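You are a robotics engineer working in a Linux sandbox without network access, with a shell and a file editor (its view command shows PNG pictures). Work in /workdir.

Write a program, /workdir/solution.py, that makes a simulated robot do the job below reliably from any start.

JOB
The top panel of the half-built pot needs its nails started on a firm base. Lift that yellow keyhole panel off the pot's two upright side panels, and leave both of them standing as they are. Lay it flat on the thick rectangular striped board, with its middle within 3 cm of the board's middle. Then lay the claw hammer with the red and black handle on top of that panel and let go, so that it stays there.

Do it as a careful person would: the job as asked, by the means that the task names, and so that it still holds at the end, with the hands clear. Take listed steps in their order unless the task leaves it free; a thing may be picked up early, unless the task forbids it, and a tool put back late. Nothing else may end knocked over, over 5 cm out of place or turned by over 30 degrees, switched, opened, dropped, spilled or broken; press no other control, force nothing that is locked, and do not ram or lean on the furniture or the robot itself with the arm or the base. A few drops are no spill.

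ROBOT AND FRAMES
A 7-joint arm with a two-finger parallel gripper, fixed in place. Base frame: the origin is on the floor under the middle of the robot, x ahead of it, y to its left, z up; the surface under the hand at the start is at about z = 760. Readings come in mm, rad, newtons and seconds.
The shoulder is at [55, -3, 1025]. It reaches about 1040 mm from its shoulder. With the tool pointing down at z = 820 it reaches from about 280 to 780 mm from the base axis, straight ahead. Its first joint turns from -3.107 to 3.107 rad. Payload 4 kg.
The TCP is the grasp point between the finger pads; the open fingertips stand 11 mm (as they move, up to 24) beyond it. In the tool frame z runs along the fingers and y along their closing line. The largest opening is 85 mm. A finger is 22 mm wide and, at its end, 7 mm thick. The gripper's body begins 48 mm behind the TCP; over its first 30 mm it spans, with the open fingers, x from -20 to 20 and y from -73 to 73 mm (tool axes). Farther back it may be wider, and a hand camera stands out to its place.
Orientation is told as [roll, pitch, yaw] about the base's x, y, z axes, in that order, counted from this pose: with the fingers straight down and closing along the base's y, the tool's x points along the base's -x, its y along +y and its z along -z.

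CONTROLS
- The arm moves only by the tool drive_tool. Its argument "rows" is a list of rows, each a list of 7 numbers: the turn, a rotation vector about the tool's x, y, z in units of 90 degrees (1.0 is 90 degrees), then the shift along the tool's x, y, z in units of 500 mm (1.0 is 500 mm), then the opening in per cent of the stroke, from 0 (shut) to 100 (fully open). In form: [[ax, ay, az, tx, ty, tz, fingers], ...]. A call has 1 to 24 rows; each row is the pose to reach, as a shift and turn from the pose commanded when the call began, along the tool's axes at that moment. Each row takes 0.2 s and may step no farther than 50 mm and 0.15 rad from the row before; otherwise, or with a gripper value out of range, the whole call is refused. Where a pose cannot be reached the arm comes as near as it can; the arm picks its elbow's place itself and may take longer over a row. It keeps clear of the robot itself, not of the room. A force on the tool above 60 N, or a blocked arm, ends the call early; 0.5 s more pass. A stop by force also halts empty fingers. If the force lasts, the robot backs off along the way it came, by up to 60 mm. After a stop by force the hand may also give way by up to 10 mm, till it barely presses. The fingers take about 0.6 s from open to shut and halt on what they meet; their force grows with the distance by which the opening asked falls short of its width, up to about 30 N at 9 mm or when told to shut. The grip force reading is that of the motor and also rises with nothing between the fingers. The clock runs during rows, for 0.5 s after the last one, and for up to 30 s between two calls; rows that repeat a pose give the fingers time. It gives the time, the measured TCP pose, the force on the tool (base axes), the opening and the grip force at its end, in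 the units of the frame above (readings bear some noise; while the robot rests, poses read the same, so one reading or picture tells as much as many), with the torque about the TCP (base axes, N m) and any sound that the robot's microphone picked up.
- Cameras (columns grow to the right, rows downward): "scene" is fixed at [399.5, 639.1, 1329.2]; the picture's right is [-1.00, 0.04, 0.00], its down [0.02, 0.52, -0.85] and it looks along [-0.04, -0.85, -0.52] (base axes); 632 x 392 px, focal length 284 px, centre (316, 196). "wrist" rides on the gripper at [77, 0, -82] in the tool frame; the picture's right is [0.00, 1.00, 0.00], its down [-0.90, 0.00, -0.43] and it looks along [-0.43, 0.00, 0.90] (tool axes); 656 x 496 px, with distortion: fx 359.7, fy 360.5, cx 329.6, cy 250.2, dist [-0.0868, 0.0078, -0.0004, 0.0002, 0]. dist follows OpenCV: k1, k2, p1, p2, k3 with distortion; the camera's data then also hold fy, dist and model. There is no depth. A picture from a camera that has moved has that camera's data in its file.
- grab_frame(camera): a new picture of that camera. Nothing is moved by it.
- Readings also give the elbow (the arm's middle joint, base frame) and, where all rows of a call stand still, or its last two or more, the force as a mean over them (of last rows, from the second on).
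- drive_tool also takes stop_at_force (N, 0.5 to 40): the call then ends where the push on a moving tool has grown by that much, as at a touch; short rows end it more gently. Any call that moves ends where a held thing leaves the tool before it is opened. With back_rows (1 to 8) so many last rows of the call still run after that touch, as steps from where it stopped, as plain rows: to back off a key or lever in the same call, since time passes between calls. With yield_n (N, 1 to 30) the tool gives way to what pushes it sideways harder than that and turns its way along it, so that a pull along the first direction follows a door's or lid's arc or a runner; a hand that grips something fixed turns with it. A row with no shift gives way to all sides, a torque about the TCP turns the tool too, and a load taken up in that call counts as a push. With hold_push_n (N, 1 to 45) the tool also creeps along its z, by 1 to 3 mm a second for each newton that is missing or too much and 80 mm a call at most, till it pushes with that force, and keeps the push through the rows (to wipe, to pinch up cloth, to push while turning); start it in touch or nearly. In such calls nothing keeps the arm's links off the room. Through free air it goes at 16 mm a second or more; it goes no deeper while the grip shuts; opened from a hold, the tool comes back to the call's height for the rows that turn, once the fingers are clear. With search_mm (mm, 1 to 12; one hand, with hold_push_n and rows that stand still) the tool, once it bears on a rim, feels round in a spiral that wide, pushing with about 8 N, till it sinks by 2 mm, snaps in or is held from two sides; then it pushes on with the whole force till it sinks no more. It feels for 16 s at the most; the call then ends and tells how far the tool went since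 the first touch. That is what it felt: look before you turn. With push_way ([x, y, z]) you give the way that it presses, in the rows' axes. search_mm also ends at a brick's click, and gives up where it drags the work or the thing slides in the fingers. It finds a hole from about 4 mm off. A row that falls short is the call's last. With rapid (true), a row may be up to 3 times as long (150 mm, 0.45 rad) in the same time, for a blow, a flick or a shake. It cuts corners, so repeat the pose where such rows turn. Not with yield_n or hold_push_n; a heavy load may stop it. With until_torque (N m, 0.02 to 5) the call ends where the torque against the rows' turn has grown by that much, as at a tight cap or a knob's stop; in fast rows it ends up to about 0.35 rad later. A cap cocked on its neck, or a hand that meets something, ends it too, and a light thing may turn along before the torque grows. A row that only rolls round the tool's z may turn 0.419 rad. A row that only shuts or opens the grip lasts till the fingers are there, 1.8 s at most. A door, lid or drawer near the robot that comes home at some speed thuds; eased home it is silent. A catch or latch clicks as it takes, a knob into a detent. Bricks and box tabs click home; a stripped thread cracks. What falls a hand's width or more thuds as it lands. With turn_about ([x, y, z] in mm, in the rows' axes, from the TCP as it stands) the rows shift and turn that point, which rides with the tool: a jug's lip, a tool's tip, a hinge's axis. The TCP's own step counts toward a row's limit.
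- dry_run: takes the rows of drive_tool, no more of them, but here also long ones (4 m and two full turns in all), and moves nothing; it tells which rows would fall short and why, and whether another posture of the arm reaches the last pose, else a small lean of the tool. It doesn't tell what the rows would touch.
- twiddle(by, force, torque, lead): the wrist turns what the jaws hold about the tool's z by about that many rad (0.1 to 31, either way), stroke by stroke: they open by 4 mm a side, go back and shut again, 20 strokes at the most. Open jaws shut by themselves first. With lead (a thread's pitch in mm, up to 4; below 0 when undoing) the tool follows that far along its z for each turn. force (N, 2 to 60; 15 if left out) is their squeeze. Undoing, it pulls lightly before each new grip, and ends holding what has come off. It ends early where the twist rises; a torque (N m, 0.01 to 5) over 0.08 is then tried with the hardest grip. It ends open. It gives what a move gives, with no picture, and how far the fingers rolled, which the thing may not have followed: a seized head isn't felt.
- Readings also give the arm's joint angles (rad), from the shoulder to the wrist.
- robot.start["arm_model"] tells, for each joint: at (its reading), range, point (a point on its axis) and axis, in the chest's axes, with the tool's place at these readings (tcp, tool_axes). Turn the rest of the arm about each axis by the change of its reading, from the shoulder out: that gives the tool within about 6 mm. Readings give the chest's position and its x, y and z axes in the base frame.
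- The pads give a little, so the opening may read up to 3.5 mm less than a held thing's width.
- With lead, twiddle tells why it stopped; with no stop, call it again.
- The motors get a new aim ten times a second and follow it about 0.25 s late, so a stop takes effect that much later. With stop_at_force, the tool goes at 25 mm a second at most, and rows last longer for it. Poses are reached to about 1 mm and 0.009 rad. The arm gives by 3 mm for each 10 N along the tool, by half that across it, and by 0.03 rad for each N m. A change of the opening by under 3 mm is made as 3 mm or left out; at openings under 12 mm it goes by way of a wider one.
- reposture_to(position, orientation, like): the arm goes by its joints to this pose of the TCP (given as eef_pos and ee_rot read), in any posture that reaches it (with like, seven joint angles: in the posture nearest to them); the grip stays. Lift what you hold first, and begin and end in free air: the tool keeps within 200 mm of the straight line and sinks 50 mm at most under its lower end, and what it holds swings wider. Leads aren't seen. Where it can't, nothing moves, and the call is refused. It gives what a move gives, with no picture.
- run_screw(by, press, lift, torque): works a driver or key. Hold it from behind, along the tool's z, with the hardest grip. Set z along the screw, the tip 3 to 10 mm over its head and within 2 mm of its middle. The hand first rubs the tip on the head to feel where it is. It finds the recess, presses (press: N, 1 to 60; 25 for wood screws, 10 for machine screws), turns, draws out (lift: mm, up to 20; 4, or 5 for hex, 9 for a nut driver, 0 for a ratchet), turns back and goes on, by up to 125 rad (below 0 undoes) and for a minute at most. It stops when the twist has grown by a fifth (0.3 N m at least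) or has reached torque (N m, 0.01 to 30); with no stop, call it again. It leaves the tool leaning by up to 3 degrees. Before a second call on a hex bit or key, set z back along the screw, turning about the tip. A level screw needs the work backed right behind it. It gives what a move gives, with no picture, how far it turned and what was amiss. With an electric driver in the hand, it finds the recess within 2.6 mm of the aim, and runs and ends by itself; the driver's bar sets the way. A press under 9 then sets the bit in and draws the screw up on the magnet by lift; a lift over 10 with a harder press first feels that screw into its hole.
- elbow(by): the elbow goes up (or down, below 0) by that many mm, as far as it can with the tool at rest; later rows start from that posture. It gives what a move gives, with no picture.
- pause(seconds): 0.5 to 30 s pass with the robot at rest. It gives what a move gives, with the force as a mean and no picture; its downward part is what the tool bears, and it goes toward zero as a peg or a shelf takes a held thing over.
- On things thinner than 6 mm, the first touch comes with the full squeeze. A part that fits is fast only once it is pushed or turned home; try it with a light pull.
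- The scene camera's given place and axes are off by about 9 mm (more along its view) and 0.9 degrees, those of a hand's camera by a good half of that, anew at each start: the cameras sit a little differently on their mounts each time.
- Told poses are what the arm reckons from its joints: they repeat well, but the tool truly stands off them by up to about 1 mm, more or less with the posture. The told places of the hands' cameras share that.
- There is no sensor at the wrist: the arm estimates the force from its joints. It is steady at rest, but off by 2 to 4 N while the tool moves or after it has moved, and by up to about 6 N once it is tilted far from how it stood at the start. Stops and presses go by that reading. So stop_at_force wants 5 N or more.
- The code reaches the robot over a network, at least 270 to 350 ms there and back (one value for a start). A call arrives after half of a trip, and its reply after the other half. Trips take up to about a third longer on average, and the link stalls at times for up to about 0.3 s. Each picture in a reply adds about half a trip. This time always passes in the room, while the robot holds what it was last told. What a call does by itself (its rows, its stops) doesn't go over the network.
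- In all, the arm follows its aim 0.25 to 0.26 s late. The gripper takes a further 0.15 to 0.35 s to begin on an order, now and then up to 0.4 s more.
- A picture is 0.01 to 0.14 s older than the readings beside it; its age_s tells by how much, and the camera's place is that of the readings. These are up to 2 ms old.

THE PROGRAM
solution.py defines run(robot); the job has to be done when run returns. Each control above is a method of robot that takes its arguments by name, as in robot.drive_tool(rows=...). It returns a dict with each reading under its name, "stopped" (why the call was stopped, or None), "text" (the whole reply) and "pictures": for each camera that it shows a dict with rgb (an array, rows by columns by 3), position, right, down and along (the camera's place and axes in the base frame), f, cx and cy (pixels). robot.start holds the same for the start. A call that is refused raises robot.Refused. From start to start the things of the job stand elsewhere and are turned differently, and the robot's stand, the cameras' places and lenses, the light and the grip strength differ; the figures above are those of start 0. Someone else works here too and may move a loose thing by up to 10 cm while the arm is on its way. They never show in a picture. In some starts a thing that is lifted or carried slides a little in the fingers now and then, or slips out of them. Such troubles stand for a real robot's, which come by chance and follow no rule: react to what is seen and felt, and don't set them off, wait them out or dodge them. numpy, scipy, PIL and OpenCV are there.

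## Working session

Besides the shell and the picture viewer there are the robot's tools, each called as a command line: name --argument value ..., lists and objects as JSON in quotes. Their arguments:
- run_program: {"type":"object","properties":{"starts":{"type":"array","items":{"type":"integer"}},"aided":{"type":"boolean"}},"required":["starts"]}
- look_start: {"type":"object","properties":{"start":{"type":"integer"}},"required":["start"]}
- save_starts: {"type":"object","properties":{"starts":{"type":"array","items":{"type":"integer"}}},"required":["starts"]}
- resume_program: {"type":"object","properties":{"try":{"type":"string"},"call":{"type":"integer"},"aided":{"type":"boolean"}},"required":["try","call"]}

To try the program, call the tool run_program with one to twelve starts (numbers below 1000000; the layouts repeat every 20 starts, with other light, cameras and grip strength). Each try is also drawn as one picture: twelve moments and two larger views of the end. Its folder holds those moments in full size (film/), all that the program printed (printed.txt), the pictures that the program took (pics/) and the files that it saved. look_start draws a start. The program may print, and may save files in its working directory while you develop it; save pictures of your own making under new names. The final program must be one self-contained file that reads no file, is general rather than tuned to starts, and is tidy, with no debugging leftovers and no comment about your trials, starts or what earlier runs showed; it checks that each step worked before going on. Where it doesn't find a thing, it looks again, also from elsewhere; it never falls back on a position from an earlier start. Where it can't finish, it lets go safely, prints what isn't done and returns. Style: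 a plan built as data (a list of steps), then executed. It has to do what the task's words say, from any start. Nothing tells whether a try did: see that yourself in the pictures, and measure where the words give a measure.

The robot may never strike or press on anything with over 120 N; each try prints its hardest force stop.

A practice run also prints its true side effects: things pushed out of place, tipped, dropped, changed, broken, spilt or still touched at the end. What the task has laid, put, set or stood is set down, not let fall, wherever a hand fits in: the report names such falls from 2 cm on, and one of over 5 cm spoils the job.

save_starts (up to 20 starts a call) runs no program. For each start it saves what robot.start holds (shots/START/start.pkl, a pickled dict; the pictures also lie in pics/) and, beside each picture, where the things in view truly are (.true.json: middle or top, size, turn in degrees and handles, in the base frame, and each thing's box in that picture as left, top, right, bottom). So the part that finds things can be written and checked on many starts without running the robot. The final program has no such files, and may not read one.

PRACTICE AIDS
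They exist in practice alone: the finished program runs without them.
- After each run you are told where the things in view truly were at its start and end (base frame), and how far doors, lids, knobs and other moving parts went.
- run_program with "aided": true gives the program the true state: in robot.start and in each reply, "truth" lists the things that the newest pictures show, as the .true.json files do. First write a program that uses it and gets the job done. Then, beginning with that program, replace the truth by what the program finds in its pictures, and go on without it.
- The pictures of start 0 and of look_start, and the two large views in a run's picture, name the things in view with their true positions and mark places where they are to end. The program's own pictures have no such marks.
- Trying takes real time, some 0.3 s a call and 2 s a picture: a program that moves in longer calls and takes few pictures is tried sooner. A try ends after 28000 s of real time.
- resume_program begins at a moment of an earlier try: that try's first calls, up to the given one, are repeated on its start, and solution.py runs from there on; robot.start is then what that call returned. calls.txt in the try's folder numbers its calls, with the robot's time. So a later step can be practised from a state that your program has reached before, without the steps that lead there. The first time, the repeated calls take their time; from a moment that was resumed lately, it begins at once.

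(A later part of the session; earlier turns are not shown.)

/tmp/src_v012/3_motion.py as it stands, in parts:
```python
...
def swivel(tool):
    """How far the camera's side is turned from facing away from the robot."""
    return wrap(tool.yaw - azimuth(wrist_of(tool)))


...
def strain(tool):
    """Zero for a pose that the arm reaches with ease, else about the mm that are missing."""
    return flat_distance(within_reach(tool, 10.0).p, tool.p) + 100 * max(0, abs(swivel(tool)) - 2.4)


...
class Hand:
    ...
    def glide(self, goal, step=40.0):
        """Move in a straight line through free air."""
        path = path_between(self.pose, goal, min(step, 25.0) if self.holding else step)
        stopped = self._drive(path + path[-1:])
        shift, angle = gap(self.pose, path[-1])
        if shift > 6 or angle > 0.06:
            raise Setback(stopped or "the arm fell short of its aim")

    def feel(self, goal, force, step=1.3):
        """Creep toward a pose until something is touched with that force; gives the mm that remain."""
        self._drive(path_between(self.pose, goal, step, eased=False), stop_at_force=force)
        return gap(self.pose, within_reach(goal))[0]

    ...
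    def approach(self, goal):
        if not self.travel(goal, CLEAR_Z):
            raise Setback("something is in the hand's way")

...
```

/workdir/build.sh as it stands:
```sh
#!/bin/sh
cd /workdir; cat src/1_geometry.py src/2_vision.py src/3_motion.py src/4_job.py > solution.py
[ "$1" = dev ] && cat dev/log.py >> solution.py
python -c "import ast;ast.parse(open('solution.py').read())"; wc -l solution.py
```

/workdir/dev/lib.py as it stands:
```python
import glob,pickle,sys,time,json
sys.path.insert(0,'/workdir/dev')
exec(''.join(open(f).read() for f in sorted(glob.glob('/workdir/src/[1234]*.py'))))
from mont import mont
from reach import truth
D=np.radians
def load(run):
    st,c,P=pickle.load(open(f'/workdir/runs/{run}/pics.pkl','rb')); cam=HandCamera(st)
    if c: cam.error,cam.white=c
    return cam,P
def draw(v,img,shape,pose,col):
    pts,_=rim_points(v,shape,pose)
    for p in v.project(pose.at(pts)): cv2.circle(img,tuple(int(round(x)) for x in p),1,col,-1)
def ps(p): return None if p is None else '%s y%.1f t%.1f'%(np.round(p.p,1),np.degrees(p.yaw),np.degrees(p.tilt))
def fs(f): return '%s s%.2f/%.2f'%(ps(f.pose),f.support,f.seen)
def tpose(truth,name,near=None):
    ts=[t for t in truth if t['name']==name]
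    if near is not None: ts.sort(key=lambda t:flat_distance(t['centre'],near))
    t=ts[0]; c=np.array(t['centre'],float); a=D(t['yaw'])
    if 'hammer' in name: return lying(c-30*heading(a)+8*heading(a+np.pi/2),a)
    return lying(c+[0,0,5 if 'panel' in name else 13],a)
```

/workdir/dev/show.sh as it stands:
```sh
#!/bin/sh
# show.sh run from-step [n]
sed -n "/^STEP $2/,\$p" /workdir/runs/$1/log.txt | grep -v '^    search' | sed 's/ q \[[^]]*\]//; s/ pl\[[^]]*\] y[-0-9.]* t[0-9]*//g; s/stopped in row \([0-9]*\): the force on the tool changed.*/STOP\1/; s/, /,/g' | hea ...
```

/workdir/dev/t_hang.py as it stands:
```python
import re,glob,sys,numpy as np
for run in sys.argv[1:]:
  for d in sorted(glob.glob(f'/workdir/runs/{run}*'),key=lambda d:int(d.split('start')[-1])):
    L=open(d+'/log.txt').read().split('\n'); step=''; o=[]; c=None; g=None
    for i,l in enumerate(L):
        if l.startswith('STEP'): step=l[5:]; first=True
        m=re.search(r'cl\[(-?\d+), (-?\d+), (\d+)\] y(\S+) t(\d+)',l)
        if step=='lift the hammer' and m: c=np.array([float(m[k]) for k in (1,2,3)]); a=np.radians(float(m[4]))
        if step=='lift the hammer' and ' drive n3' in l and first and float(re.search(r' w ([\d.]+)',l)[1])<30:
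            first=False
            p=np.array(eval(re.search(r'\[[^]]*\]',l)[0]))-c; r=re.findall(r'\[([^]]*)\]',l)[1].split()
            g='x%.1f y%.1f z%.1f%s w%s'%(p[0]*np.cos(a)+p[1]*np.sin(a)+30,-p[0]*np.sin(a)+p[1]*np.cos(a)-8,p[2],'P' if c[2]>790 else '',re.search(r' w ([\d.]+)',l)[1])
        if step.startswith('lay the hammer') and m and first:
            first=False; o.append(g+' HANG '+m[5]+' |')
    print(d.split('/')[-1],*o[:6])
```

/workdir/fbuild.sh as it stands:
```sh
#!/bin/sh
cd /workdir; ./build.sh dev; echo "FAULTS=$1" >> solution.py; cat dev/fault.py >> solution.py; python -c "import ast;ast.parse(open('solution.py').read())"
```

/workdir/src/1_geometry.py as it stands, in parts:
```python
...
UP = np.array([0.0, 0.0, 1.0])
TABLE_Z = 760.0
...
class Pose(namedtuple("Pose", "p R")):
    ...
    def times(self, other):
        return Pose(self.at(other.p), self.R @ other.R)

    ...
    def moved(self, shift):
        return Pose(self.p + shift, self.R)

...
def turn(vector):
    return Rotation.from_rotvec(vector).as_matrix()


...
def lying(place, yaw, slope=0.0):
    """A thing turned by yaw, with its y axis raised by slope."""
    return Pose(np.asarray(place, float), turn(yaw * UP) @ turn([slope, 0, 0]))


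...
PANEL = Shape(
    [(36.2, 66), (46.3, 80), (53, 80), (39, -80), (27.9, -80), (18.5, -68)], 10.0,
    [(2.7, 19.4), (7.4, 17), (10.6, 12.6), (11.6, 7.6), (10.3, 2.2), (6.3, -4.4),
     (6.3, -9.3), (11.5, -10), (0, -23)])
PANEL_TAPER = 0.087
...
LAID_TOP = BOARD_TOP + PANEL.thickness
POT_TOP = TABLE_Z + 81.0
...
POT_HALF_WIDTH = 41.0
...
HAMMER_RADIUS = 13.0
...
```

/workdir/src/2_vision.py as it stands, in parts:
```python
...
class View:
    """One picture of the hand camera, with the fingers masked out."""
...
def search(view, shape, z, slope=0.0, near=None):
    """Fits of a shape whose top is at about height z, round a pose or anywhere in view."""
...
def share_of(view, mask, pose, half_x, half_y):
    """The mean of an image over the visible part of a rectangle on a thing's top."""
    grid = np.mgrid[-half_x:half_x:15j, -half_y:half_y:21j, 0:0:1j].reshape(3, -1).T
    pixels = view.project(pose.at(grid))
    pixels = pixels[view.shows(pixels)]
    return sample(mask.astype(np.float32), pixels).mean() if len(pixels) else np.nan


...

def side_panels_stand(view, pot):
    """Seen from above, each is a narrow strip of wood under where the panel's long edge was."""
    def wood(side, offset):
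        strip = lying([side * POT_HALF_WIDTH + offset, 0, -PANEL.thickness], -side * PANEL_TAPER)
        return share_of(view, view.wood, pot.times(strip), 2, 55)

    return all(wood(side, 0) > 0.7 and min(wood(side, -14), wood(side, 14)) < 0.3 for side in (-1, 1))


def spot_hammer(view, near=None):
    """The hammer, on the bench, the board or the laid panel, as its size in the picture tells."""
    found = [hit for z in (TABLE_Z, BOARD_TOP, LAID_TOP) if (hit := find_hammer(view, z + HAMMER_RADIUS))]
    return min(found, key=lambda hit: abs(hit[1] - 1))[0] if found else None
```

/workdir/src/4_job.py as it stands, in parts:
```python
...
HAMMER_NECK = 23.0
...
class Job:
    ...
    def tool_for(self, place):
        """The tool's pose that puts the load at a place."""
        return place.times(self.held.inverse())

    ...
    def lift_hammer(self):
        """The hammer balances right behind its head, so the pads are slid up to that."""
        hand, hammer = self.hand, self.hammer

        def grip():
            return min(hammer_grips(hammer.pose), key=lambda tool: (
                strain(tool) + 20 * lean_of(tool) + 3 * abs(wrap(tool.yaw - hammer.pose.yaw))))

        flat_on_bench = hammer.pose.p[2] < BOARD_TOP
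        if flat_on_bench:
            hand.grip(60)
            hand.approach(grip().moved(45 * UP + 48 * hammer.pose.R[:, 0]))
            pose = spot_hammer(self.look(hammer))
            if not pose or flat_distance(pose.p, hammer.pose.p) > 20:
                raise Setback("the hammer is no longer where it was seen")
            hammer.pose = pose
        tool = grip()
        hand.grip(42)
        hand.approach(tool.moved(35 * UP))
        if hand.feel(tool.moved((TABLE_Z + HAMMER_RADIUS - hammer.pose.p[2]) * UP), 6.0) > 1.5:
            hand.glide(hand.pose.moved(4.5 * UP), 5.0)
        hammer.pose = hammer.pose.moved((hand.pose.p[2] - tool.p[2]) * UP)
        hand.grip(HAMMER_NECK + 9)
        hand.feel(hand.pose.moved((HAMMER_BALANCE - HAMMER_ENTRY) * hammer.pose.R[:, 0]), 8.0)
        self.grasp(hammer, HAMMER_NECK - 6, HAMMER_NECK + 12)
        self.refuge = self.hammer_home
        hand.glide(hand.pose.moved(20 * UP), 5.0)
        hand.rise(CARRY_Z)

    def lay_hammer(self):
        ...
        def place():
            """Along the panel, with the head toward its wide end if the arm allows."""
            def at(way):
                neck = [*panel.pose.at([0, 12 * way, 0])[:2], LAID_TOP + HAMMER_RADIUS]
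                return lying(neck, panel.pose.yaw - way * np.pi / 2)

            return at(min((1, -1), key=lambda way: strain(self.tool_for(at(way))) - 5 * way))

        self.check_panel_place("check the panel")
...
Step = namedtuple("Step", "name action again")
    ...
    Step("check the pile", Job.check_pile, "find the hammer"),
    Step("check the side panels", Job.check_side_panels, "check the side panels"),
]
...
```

View /tmp/m.png

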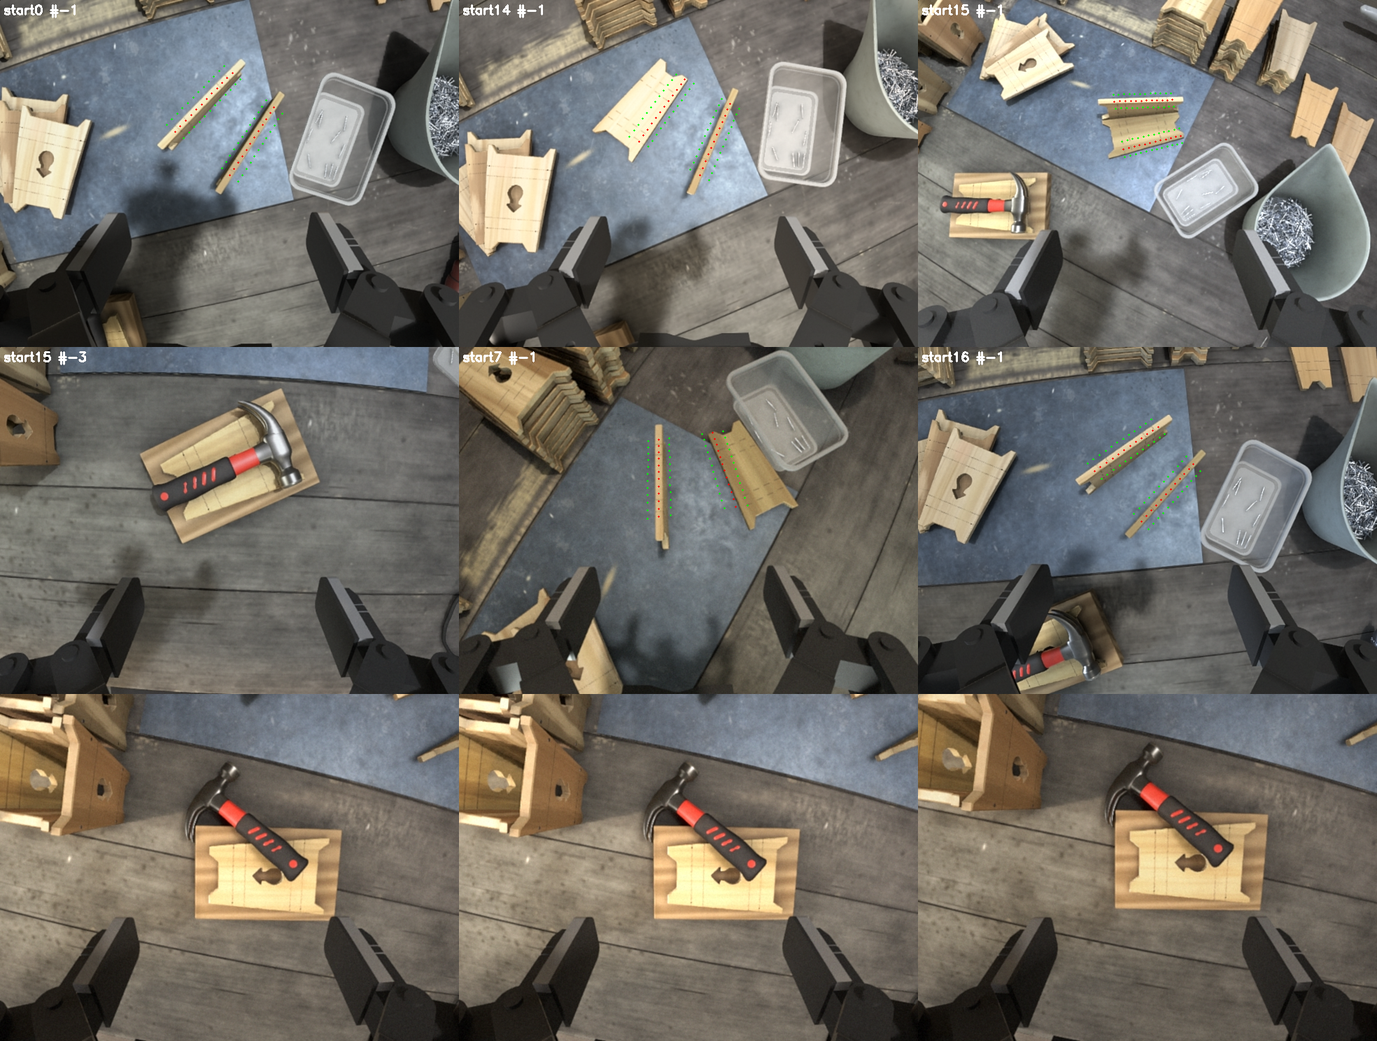

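```bash
cd /workdir && python - <<'E'
p='src/2_vision.py'; s=open(p).read()
a=s[s.index('def side_panels_stand'):s.index('def spot_hammer')]
b='''def side_panels_stand(view, pot):
    """Each shows its top edge under where the panel's long edge was, and bare ground at both sides."""
    def wood(side, offset, depth=PANEL.thickness):
        strip = lying([side * POT_HALF_WIDTH + offset, 0, -depth], -side * PANEL_TAPER)
        return share_of(view, view.wood, pot.times(strip), 2, 50)

    return all(wood(side, 0) > 0.6 and min(wood(side, offset), wood(side, offset, POT_TOP - TABLE_Z)) < 0.3
               for side in (-1, 1) for offset in (-14, 14))


'''
open(p,'w').write(s.replace(a,b))
E
./build.sh; cat > dev/t_side.py <<'E'
exec(open('/workdir/dev/lib.py').read())
import re
for pre in sys.argv[1:]:
  for d in sorted(glob.glob(f'/workdir/runs/{pre}*')):
    run=d.split('/')[-1]
    cam,P=load(run); L=open(d+'/log.txt').read()
    m=re.search(r'STEP lift the panel.*?refit \[([^\]]*)\] y(\S+) t(\S+) s(0\.9|1)',L,re.S)
    pot=lying([float(x) for x in m[1].split()],D(float(m[2])),D(float(m[3])))
    out=[]
    for i,(st,w,pic,tr) in enumerate(P):
        if st!='check the side panels': continue
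        v=View(pic,cam,w)
        def wood(side, offset,depth=10):
            return share_of(v, v.wood, pot.times(lying([side * 41 + offset, 0, -depth], -side * PANEL_TAPER)), 2, 50)
        out.append(f"{side_panels_stand(v,pot)} "+' '.join('%.2f/%.2f/%.2f'%(min(wood(s,-14),wood(s,-14,81)),wood(s,0),min(wood(s,14),wood(s,14,81))) for s in(-1,1)))
    print(run,' | '.join(out[:3]))
E
python dev/t_side.py 014; python dev/sum.py 014 | cut -c1-420; dev/show.sh 014_start16 "find the hammer" 200 | tail -62 | cut -c1-140 | head -40
```

```text
1092 solution.py
014_start0 True 0.00/1.00/0.00 0.00/1.00/0.00
014_start12 True 0.00/1.00/0.00 0.00/1.00/0.00
014_start13 True 0.00/0.86/0.00 0.00/1.00/0.00
014_start14 False 0.00/1.00/0.00 0.00/1.00/0.97
014_start15 False 0.00/0.00/0.96 0.77/1.00/0.00 | False 0.00/1.00/0.98 1.00/1.00/0.00
014_start16 True 0.00/1.00/0.00 0.00/1.00/0.00
014_start17 True 0.00/1.00/0.00 0.00/1.00/0.00
014_start18 
014_start19 True 0.00/1.00/0.00 0.00/1.00/0.00
014_start5 True 0.00/1.00/0.00 0.00/1.00/0.00
014_start6 True 0.00/1.00/0.00 0.00/1.00/0.00
014_start7 False 0.07/0.00/0.00 0.00/1.00/0.00 | False 0.00/0.00/0.00 0.00/0.76/0.00 | True 0.02/0.68/0.00 0.00/1.00/0.00
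014_start0 21 pics; lay the panel on the board: refit s0.45/0.57; hang 7
014_start5 22 pics; hang 9; lay the hammer on the panel: refit s0.34/0.79
014_start6 23 pics; hang 3; lay the hammer on the panel: refit s0.15/0.99; hang 3; lay the hammer on the panel: refit s0.21/1.00
014_start7 35 pics; lay the panel on the board Setback('it slipped out of the fingers'); find the panel: refit s0.30/1.00; find the panel: refit s0.42/1.00; find the panel: refit s0.35/1.00; hang 3; check the side panels Setback('the side panels do not both stand where they stood'); check the side panels Setback('the side panels do not both stand where they stood'); check the side panels Setback('the side panels do n
014_start12 24 pics; lay the panel on the board: refit s0.00/0.51; hang 3
014_start13 21 pics; lay the panel on the board: refit s0.00/0.51; hang 2
014_start14 16 pics; hang 3
014_start15 23 pics; calib 0.84 [; hang 19
014_start16 24 pics; lay the hammer on the panel Setback('it slipped out of the fingers'); lift the hammer: stopped in row 2: the held thing left the tool; the commanded pose is now the measured one ; hang 22
014_start17 18 pics; lay the hammer on the panel Setback('it slipped out of the fingers'); find the hammer #63: cl moved (643, -338, 773)->(494, -166, 773); hang 3
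014_start18 21 pics; lay the hammer on the panel Setback('it slipped out of the fingers'); lift the hammer Setback('the fingers shut to 0 mm, not on the hammer'); lift the hammer Setback('the fingers shut to 0 mm, not on the hammer'); lift the hammer Setback('the fingers shut to 0 mm, not on the hammer'); lift the hammer Setback('the fingers shut to 0 mm, not on the hammer')
014_start19 20 pics; lay the panel on the board Setback('it slipped out of the fingers'); find the panel: refit s0.34/1.00; hang 3
  #69 drive n5 t182  [654.2,185.9,845.1] [-0.    0.    0.98] F [0.8,1.2,-1.8] M [-0.08,-0.03,0.09] w 22.4  
FAULT drop
  #70 drive n5 t184  [654.3,185.8,845.3] [-0.    0.    0.98] F [0.1,1.7,1.6] M [-0.06,-0.12,0.02] w 59.6  
  #71 drive n5 t186  [654.3,185.8,845.3] [-0.    0.    0.98] F [0.2,1.7,1.6] M [-0.03,-0.14,0.04] w 0.0  
STEP lay the hammer on the panel
  #72 drive n5 t188  [654.6,185.5,905.4] [-0.    0.    0.98] F [-0.5,0.9,-1.7] M [-0.17,-0.33,0.0] w 0.0  
SETBACK lay the hammer on the panel Setback('it slipped out of the fingers')
  #73 drive n3 t190  [654.5,185.7,905.2] [-0.    0.    0.98] F [-0.3,0.9,-1.7] M [-0.18,-0.28,0.01] w 10.8  
  #74 drive n8 t192  [654.6,185.6,940.1] [-0.    0.    0.98] F [0.3,1.3,0.5] M [-0.18,-0.16,-0.03] w 10.8  
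  #75 drive n3 t194  [654.2,186.0,980.2] [-0.    0.    0.98] F [-1.0,0.5,1.2] M [-0.24,-0.35,-0.04] w 10.8  
STEP find the hammer
  #76 drive n3 t196  [654.1,186.1,979.9] [-0.    0.    0.98] F [-1.0,0.5,1.3] M [-0.25,-0.34,-0.07] w 85.2  
  #77 drive n24 t202  [597.4,161.3,1001.0] [0.   0.26 3.11] F [1.7,0.8,-0.8] M [-0.14,0.11,0.01] w 85.2  
  #78 drive n16 t206  [571.2,149.2,1010.6] [ 0.    0.3  -2.87] F [-0.4,-0.5,0.5] M [0.01,-0.08,-0.02] w 85.2  
  #79 pic17 dr[597,108,790] y-162.0 t0 sc[599,106,772] y-163.0 t0 cl[627,169,804] y-131.0 t24 dr[895,283,781] y-77.0 t10 dr[893,306,768] y-7
    spot_hammer [656.  188.3 773. ] y-131.2 t0.0
STEP lift the hammer
  #80 drive n3 t208  [571.2,149.1,1010.5] [ 0.    0.3  -2.87] F [-0.4,-0.4,0.5] M [0.02,-0.04,-0.02] w 60.4  
  #81 drive n12 t211  [633.3,162.9,979.7] [-0.   -0.   -2.29] F [0.5,1.7,0.9] M [-0.27,-0.19,0.22] w 60.4  
  #82 drive n24 t217 10.0 [633.6,162.9,861.1] [-0.   -0.   -2.29] F [-1.6,0.8,3.1] M [-0.08,-0.42,0.01] w 60.4  
  #83 drive n6 t219 10.0 [633.9,163.0,832.0] [-0.    0.   -2.28] F [0.2,0.4,2.3] M [-0.11,-0.21,0.19] w 60.4  
  #84 pic18 dr[597,108,790] y-162.0 t0 sc[599,106,772] y-163.0 t0 cl[627,169,804] y-131.0 t24 dr[895,283,781] y-77.0 t10 dr[893,306,768] y-7
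    spot_hammer [654.2 187.7 798. ] y-132.1 t0.0
  #85 drive n3 t222  [633.9,163.0,832.0] [-0.    0.   -2.28] F [0.2,0.4,2.3] M [-0.09,-0.22,0.19] w 42.4  
  #86 drive n10 t224 10.0 [663.2,198.1,847.0] [ 0.    0.   -2.31] F [-1.4,-1.0,0.4] M [0.16,-0.42,-0.09] w 42.4  
  #87 drive n24 t230 6.0 [663.7,197.6,816.2] [ 0.    0.   -2.31] F [1.4,1.8,1.2] M [-0.21,0.16,0.03] w 42.4  
  #88 drive n23 t235 6.0 [664.4,197.0,795.3] [ 0.    0.   -2.31] F [-1.3,-0.2,1.1] M [-0.2,-0.32,0.02] w 42.4 STOP19
  #89 drive n2 t236  [664.2,198.4,800.3] [ 0.    0.   -2.31] F [1.6,1.4,0.6] M [-0.24,0.15,0.05] w 42.4  
  #90 drive n3 t237  [663.8,197.8,800.3] [-0.   -0.   -2.31] F [2.4,-1.2,1.5] M [0.16,0.19,0.24] w 29.1 stopped in row 2: the held thing lef
  #91 drive n8 t240 8.0 [669.3,204.0,800.6] [-0.   -0.   -2.31] F [-2.4,-2.7,3.8] M [-0.2,-0.39,0.02] w 32.5  
  #92 drive n3 t242  [669.8,205.2,800.3] [-0.   -0.   -2.31] F [1.5,1.5,1.7] M [-0.25,0.32,-0.08] w 22.8  
  #93 drive n7 t244  [670.3,205.0,820.3] [-0.   -0.   -2.31] F [1.5,0.1,-3.7] M [0.04,0.12,0.05] w 22.8  
  #94 drive n7 t246  [669.8,204.9,904.9] [-0.   -0.   -2.31] F [-0.7,-1.2,-4.4] M [0.13,-0.35,-0.15] w 22.4  
STEP lay the hammer on the panel
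  #95 drive n24 t252  [527.9,123.7,909.1] [-0.01 -0.01  1.92] F [3.3,3.0,-2.4] M [-0.42,0.42,-0.04] w 22.4  
  #96 drive n10 t255  [497.9,107.1,909.5] [-0.01 -0.01  1.87] F [4.2,0.1,-2.9] M [0.0,0.4,0.06] w 22.4  
  #97 pic19 dr[597,108,790] y-162.0 t0 sc[599,106,772] y-162.0 t0 cl[492,150,907] y107.0 t22 dr[893,237,793] y-108.0 t10
    refit [597.2 105.8 795.6] y-162.4 t0.3 s0.98/0.72
    spot_panel [597.2 105.8 795.6] y-162.4 t0.3
  #98 drive n9 t258  [609.8,72.0,904.6] [-0.01  0.    1.87] F [-0.8,1.3,-3.0] M [-0.25,-0.13,0.06] w 22.4  
```

```bash
cd /workdir && sed -i 's/wood(side, 0) > 0.6/wood(side, 0) > 0.8/' src/2_vision.py && ./build.sh && python dev/t_hang.py 014; dev/show.sh 014_start15 "lift the hammer" 32 | cut -c1-150; dev/show.sh 011_start15 "lift the hammer" 32 | cut -c1-150
```

```text
1092 solution.py
014_start0 x-23.0 y-0.7 z14.1 w22.3 HANG 7 |
014_start5 x-22.1 y0.1 z14.2 w22.4 HANG 9 |
014_start6 x-22.6 y1.8 z13.9 w22.5 HANG 3 |
014_start7 x-21.6 y2.4 z13.5 w22.4 HANG 3 |
014_start12 x-23.0 y-3.9 z18.0 w22.3 HANG 3 |
014_start13 x-24.0 y0.6 z14.5 w22.4 HANG 2 |
014_start14 x-22.4 y2.6 z14.3 w22.3 HANG 3 |
014_start15 x-22.5 y-0.0 z14.5 w22.2 HANG 19 |
014_start16 x-15.9 y0.9 z-3.7P w29.1 HANG 22 |
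014_start17 x-22.3 y-0.7 z14.6 w22.4 HANG 3 |
014_start18
014_start19 x-24.2 y2.9 z14.0 w22.5 HANG 3 |
STEP lift the hammer
  #55 drive n3 t140  [542.0,-187.6,997.5] [0.   0.3  2.78] F [-0.7,0.4,-1.0] M [0.13,0.05,0.02] w 60.5  
  #56 drive n24 t146  [592.8,-241.8,980.3] [ 0.   -0.    0.99] F [-0.4,0.5,-1.2] M [-0.06,0.07,0.03] w 60.5  
  #57 drive n6 t148  [596.4,-245.3,980.1] [-0.    0.    0.99] F [-0.4,1.5,-1.7] M [-0.25,0.05,0.01] w 60.5  
  #58 drive n24 t154 10.0 [596.3,-246.1,861.2] [0.   0.   0.99] F [-1.8,1.4,-0.3] M [-0.19,-0.33,0.22] w 60.5  
  #59 drive n6 t156 10.0 [596.6,-246.5,831.4] [ 0.   -0.    0.99] F [0.4,-0.6,-1.6] M [0.26,-0.04,0.13] w 60.5  
  #60 pic16 dr[539,22,790] y-153.0 t0 sc[540,22,772] y27.0 t0 cl[593,-238,773] y-123.0 t3
    spot_hammer [ 614.7 -217.5  773. ] y-123.7 t0.0
  #61 drive n3 t158  [596.6,-246.6,831.8] [-0.   -0.    0.98] F [0.1,-0.8,-1.4] M [0.26,-0.07,0.13] w 42.5  
  #62 drive n10 t161 10.0 [621.9,-205.8,821.2] [-0.    0.    0.99] F [-0.2,-0.8,-1.4] M [0.16,-0.21,0.09] w 42.5  
  #63 drive n24 t167 6.0 [623.2,-205.9,790.9] [0.   0.   0.98] F [0.3,-0.1,0.0] M [0.06,0.09,0.11] w 42.5  
  #64 drive n3 t169 6.0 [622.9,-206.0,786.7] [0.   0.   0.98] F [0.1,0.0,-0.1] M [0.12,0.07,0.19] w 42.5  
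  #65 drive n3 t171  [622.9,-206.0,786.8] [0.   0.   0.98] F [0.0,0.1,-0.1] M [0.1,0.07,0.18] w 32.4  
  #66 drive n8 t173 8.0 [628.2,-198.6,787.4] [0.   0.   0.98] F [-2.1,-2.0,1.2] M [0.19,0.05,-0.02] w 32.4  
  #67 drive n3 t175  [628.3,-198.3,787.5] [0.   0.   0.98] F [-0.6,-0.1,1.2] M [0.2,0.23,-0.04] w 22.2  
  #68 drive n7 t178  [628.2,-198.0,806.9] [0.   0.   0.98] F [-1.6,-0.2,-5.5] M [0.07,-0.24,-0.05] w 22.2  
  #69 drive n7 t180  [628.7,-198.2,905.0] [0.   0.   0.98] F [0.3,0.3,-4.3] M [0.05,-0.02,-0.13] w 22.2  
STEP lay the hammer on the panel
  #70 drive n24 t186  [581.1,-156.6,907.0] [-0.    0.    2.78] F [0.2,-0.5,-5.6] M [0.21,-0.02,0.0] w 22.2  
  #71 drive n24 t191  [494.8,-79.9,909.1] [ 0.    0.   -1.19] F [-0.8,-0.3,-5.1] M [0.31,-0.21,0.04] w 22.2  
  #72 drive n19 t196  [466.8,-55.6,909.4] [ 0.    0.   -1.11] F [-0.9,-0.1,-5.1] M [0.24,-0.31,0.02] w 22.2  
  #73 pic17 dr[539,22,790] y-153.0 t0 sc[540,22,772] y27.0 t0 cl[453,-13,901] y116.0 t19
    refit [538.4  23.8 794.3] y-153.1 t0.2 s0.99/1.00
    spot_panel [538.4  23.8 794.3] y-153.1 t0.2
  #74 drive n7 t199  [553.6,-7.9,904.8] [ 0.   -0.   -1.11] F [-2.3,-0.5,-4.5] M [0.03,-0.41,0.01] w 22.2  
  #75 drive n15 t203 10.0 [553.6,-7.5,838.5] [ 0.    0.   -1.11] F [-0.1,-0.4,-5.8] M [0.18,-0.11,0.02] w 22.2 STOP15
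  #76 drive n24 t205 5.0 [553.8,-8.5,835.8] [ 0.   -0.   -1.11] F [-1.1,0.0,-2.5] M [0.07,-0.23,0.2] w 22.2 STOP5
  #77 drive n24 t209 9.0 [553.4,-9.2,825.3] [ 0.   -0.   -1.11] F [-1.7,-0.5,-3.5] M [0.24,-0.17,0.04] w 22.6 STOP14
  #78 drive n3 t211  [553.6,-9.0,825.3] [ 0.   -0.   -1.11] F [-1.2,-0.2,-1.7] M [0.22,-0.2,0.04] w 33.9  
  #79 drive n8 t213  [554.0,-8.5,860.4] [ 0.   -0.   -1.11] F [1.6,0.7,-1.2] M [0.03,0.26,-0.14] w 33.9  
STEP check the pile
  #80 drive n9 t216  [553.9,-8.3,979.9] [ 0.   -0.   -1.11] F [-0.1,-0.3,-0.6] M [0.14,-0.03,-0.15] w 33.9  
STEP lift the hammer
  #48 drive n3 t118  [540.8,-187.3,997.4] [0.   0.3  2.77] F [-0.4,0.2,-1.6] M [-0.03,-0.02,0.1] w 60.1  
  #49 drive n24 t123  [592.3,-242.5,980.8] [ 0.   -0.    0.98] F [-0.3,0.7,-2.3] M [0.0,0.17,0.02] w 60.1  
  #50 drive n6 t125  [595.8,-245.8,979.6] [ 0.   -0.    0.99] F [-0.6,0.7,-1.3] M [-0.07,-0.01,0.06] w 60.1  
  #51 drive n24 t131 10.0 [596.6,-246.5,860.7] [ 0.   -0.    0.99] F [-0.9,-0.6,0.0] M [0.16,-0.12,0.15] w 60.1  
  #52 drive n6 t133 10.0 [596.3,-245.6,831.3] [ 0.   -0.    0.99] F [-0.6,0.8,-0.5] M [-0.04,-0.11,0.22] w 60.1  
  #53 pic13 dr[540,22,790] y-152.0 t0 sc[540,22,772] y27.0 t0 cl[593,-238,773] y-123.0 t3
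    spot_hammer [ 614.8 -217.5  773. ] y-123.7 t0.0
  #54 drive n3 t136  [596.5,-246.1,831.8] [ 0.   -0.    0.99] F [-0.7,0.8,-0.5] M [-0.07,-0.13,0.21] w 42.1  
  #55 drive n10 t139 10.0 [623.5,-205.8,821.2] [ 0.   -0.    0.99] F [-0.2,0.0,-1.5] M [0.11,-0.08,0.08] w 42.1  
  #56 drive n24 t144 6.0 [621.7,-206.0,790.8] [0.   0.01 0.98] F [-0.7,-1.6,-1.9] M [0.34,-0.07,0.22] w 42.1  
  #57 drive n3 t146 6.0 [621.9,-205.9,787.0] [0.   0.01 0.98] F [-1.3,-0.8,-1.2] M [0.21,-0.13,0.16] w 42.1  
  #58 drive n3 t148  [621.9,-205.9,787.1] [0.   0.01 0.98] F [-1.3,-0.7,-1.3] M [0.19,-0.13,0.11] w 32.0  
  #59 drive n8 t150 8.0 [626.8,-199.4,787.3] [0.   0.01 0.98] F [-2.0,-1.7,-0.8] M [-0.01,-0.28,0.03] w 32.0  
  #60 drive n3 t152  [627.5,-198.5,787.8] [0.   0.01 0.98] F [-1.1,-0.2,0.0] M [-0.09,-0.25,-0.02] w 22.2  
  #61 drive n7 t154  [627.0,-198.3,806.9] [0.   0.   0.98] F [-1.3,0.7,-6.1] M [-0.07,-0.21,-0.11] w 22.2  
  #62 drive n7 t157  [627.3,-197.9,905.6] [0.   0.   0.98] F [-0.6,-0.2,-6.0] M [0.01,-0.13,-0.16] w 22.2  
STEP lay the hammer on the panel
  #63 drive n24 t162  [582.7,-157.7,905.6] [0.   0.01 2.74] F [-0.6,0.8,-6.3] M [0.08,-0.24,-0.05] w 22.2  
  #64 drive n24 t168  [499.8,-83.1,906.7] [ 0.    0.01 -1.2 ] F [0.9,0.2,-4.9] M [0.23,0.0,0.02] w 22.2  
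  #65 drive n20 t173  [470.2,-57.0,906.3] [ 0.    0.01 -1.09] F [-0.2,-0.4,-4.0] M [0.27,0.02,0.0] w 22.2  
  #66 pic14 dr[540,22,790] y-152.0 t0 sc[540,22,772] y27.0 t0 cl[456,-13,893] y116.0 t9
    refit [539.8  23.8 794.7] y-152.1 t0.2 s0.99/1.00
    spot_panel [539.8  23.8 794.7] y-152.1 t0.2
  #67 drive n7 t176  [555.3,-6.7,905.1] [ 0.    0.01 -1.08] F [-1.3,0.1,-4.1] M [0.04,-0.25,0.06] w 22.2  
  #68 drive n15 t180 10.0 [556.1,-7.6,832.3] [ 0.    0.   -1.08] F [-1.9,1.0,-1.1] M [0.09,-0.29,0.15] w 22.2  
  #69 drive n24 t183 5.0 [555.9,-8.1,824.4] [ 0.    0.   -1.08] F [-0.7,0.2,-3.2] M [0.12,-0.08,0.11] w 22.6 STOP9
  #70 drive n3 t185  [555.9,-8.1,824.4] [ 0.    0.   -1.08] F [-0.9,0.1,-0.8] M [0.12,-0.09,0.13] w 33.9  
  #71 drive n8 t187  [555.8,-7.1,859.5] [ 0.    0.   -1.08] F [-1.0,-0.7,-2.5] M [0.18,-0.13,-0.11] w 33.9  
STEP check the result
  #72 drive n9 t190  [556.0,-7.1,980.3] [ 0.    0.   -1.08] F [0.1,-1.0,-2.9] M [0.31,-0.05,-0.02] w 33.9  
  #73 drive n3 t192  [555.9,-7.1,979.8] [ 0.    0.   -1.08] F [0.2,-0.9,-2.9] M [0.31,-0.04,-0.02] w 85.0  
```

```bash
cd /workdir && python - <<'E'
def sub(path,a,b):
    s=open(path).read(); assert s.count(a)==1,(path,a,s.count(a)); open(path,'w').write(s.replace(a,b))
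J='src/4_job.py'
sub(J,'''        hand.grip(42)
        hand.approach(tool.moved(35 * UP))
        if hand.feel(tool.moved((TABLE_Z + HAMMER_RADIUS - hammer.pose.p[2]) * UP), 6.0) > 1.5:
            hand.glide(hand.pose.moved(4.5 * UP), 5.0)
        hammer.pose = hammer.pose.moved((hand.pose.p[2] - tool.p[2]) * UP)
        hand.grip(HAMMER_NECK + 9)
''','''        lowest = tool.moved((TABLE_Z + HAMMER_RADIUS - hammer.pose.p[2]) * UP)
        hand.approach(tool.moved(35 * UP))
        for play in (19, 9):
            hand.grip(HAMMER_NECK + play)
            if hand.feel(lowest, 6.0) > 1.5:
                hand.glide(hand.pose.moved(4.5 * UP), 5.0)
        hammer.pose = hammer.pose.moved((hand.pose.p[2] - tool.p[2]) * UP)
''')
sub(J,'''            """Along the panel, with the head toward its wide end if the arm allows."""
            def at(way):
                neck = [*panel.pose.at([0, 12 * way, 0])[:2], LAID_TOP + HAMMER_RADIUS]
                return lying(neck, panel.pose.yaw - way * np.pi / 2)

            return at(min((1, -1), key=lambda way: strain(self.tool_for(at(way))) - 5 * way))
''','''            """Along the panel, whichever way round the arm reaches with the smaller turn."""
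            def effort(pose):
                tool = self.tool_for(pose)
                return strain(tool) + 4 * abs(swivel(tool) - swivel(self.hand.pose))

            return min((lying([*panel.pose.at([0, 12 * way, 0])[:2], LAID_TOP + HAMMER_RADIUS],
                              panel.pose.yaw - way * np.pi / 2) for way in (1, -1)), key=effort)
''')
sub(J,'Step("check the side panels", Job.check_side_panels, "check the side panels")','Step("see that the side panels stand", Job.check_side_panels, "see that the side panels stand")')
E
sed -i "s/st!='check the side panels'/'side panels' not in st/" dev/t_side.py
./fbuild.sh "{16:('hedge',1),18:('hedge',1),1:('hedge',1),3:('hedge',-1),9:('hdrop',0.8),4:('hdrop',0.9),2:('pdrop',0.8),10:('pdrop',0.65),11:('pdrop',0.85),14:('knock',(1,1))}"
```

```text
1140 solution.py
```

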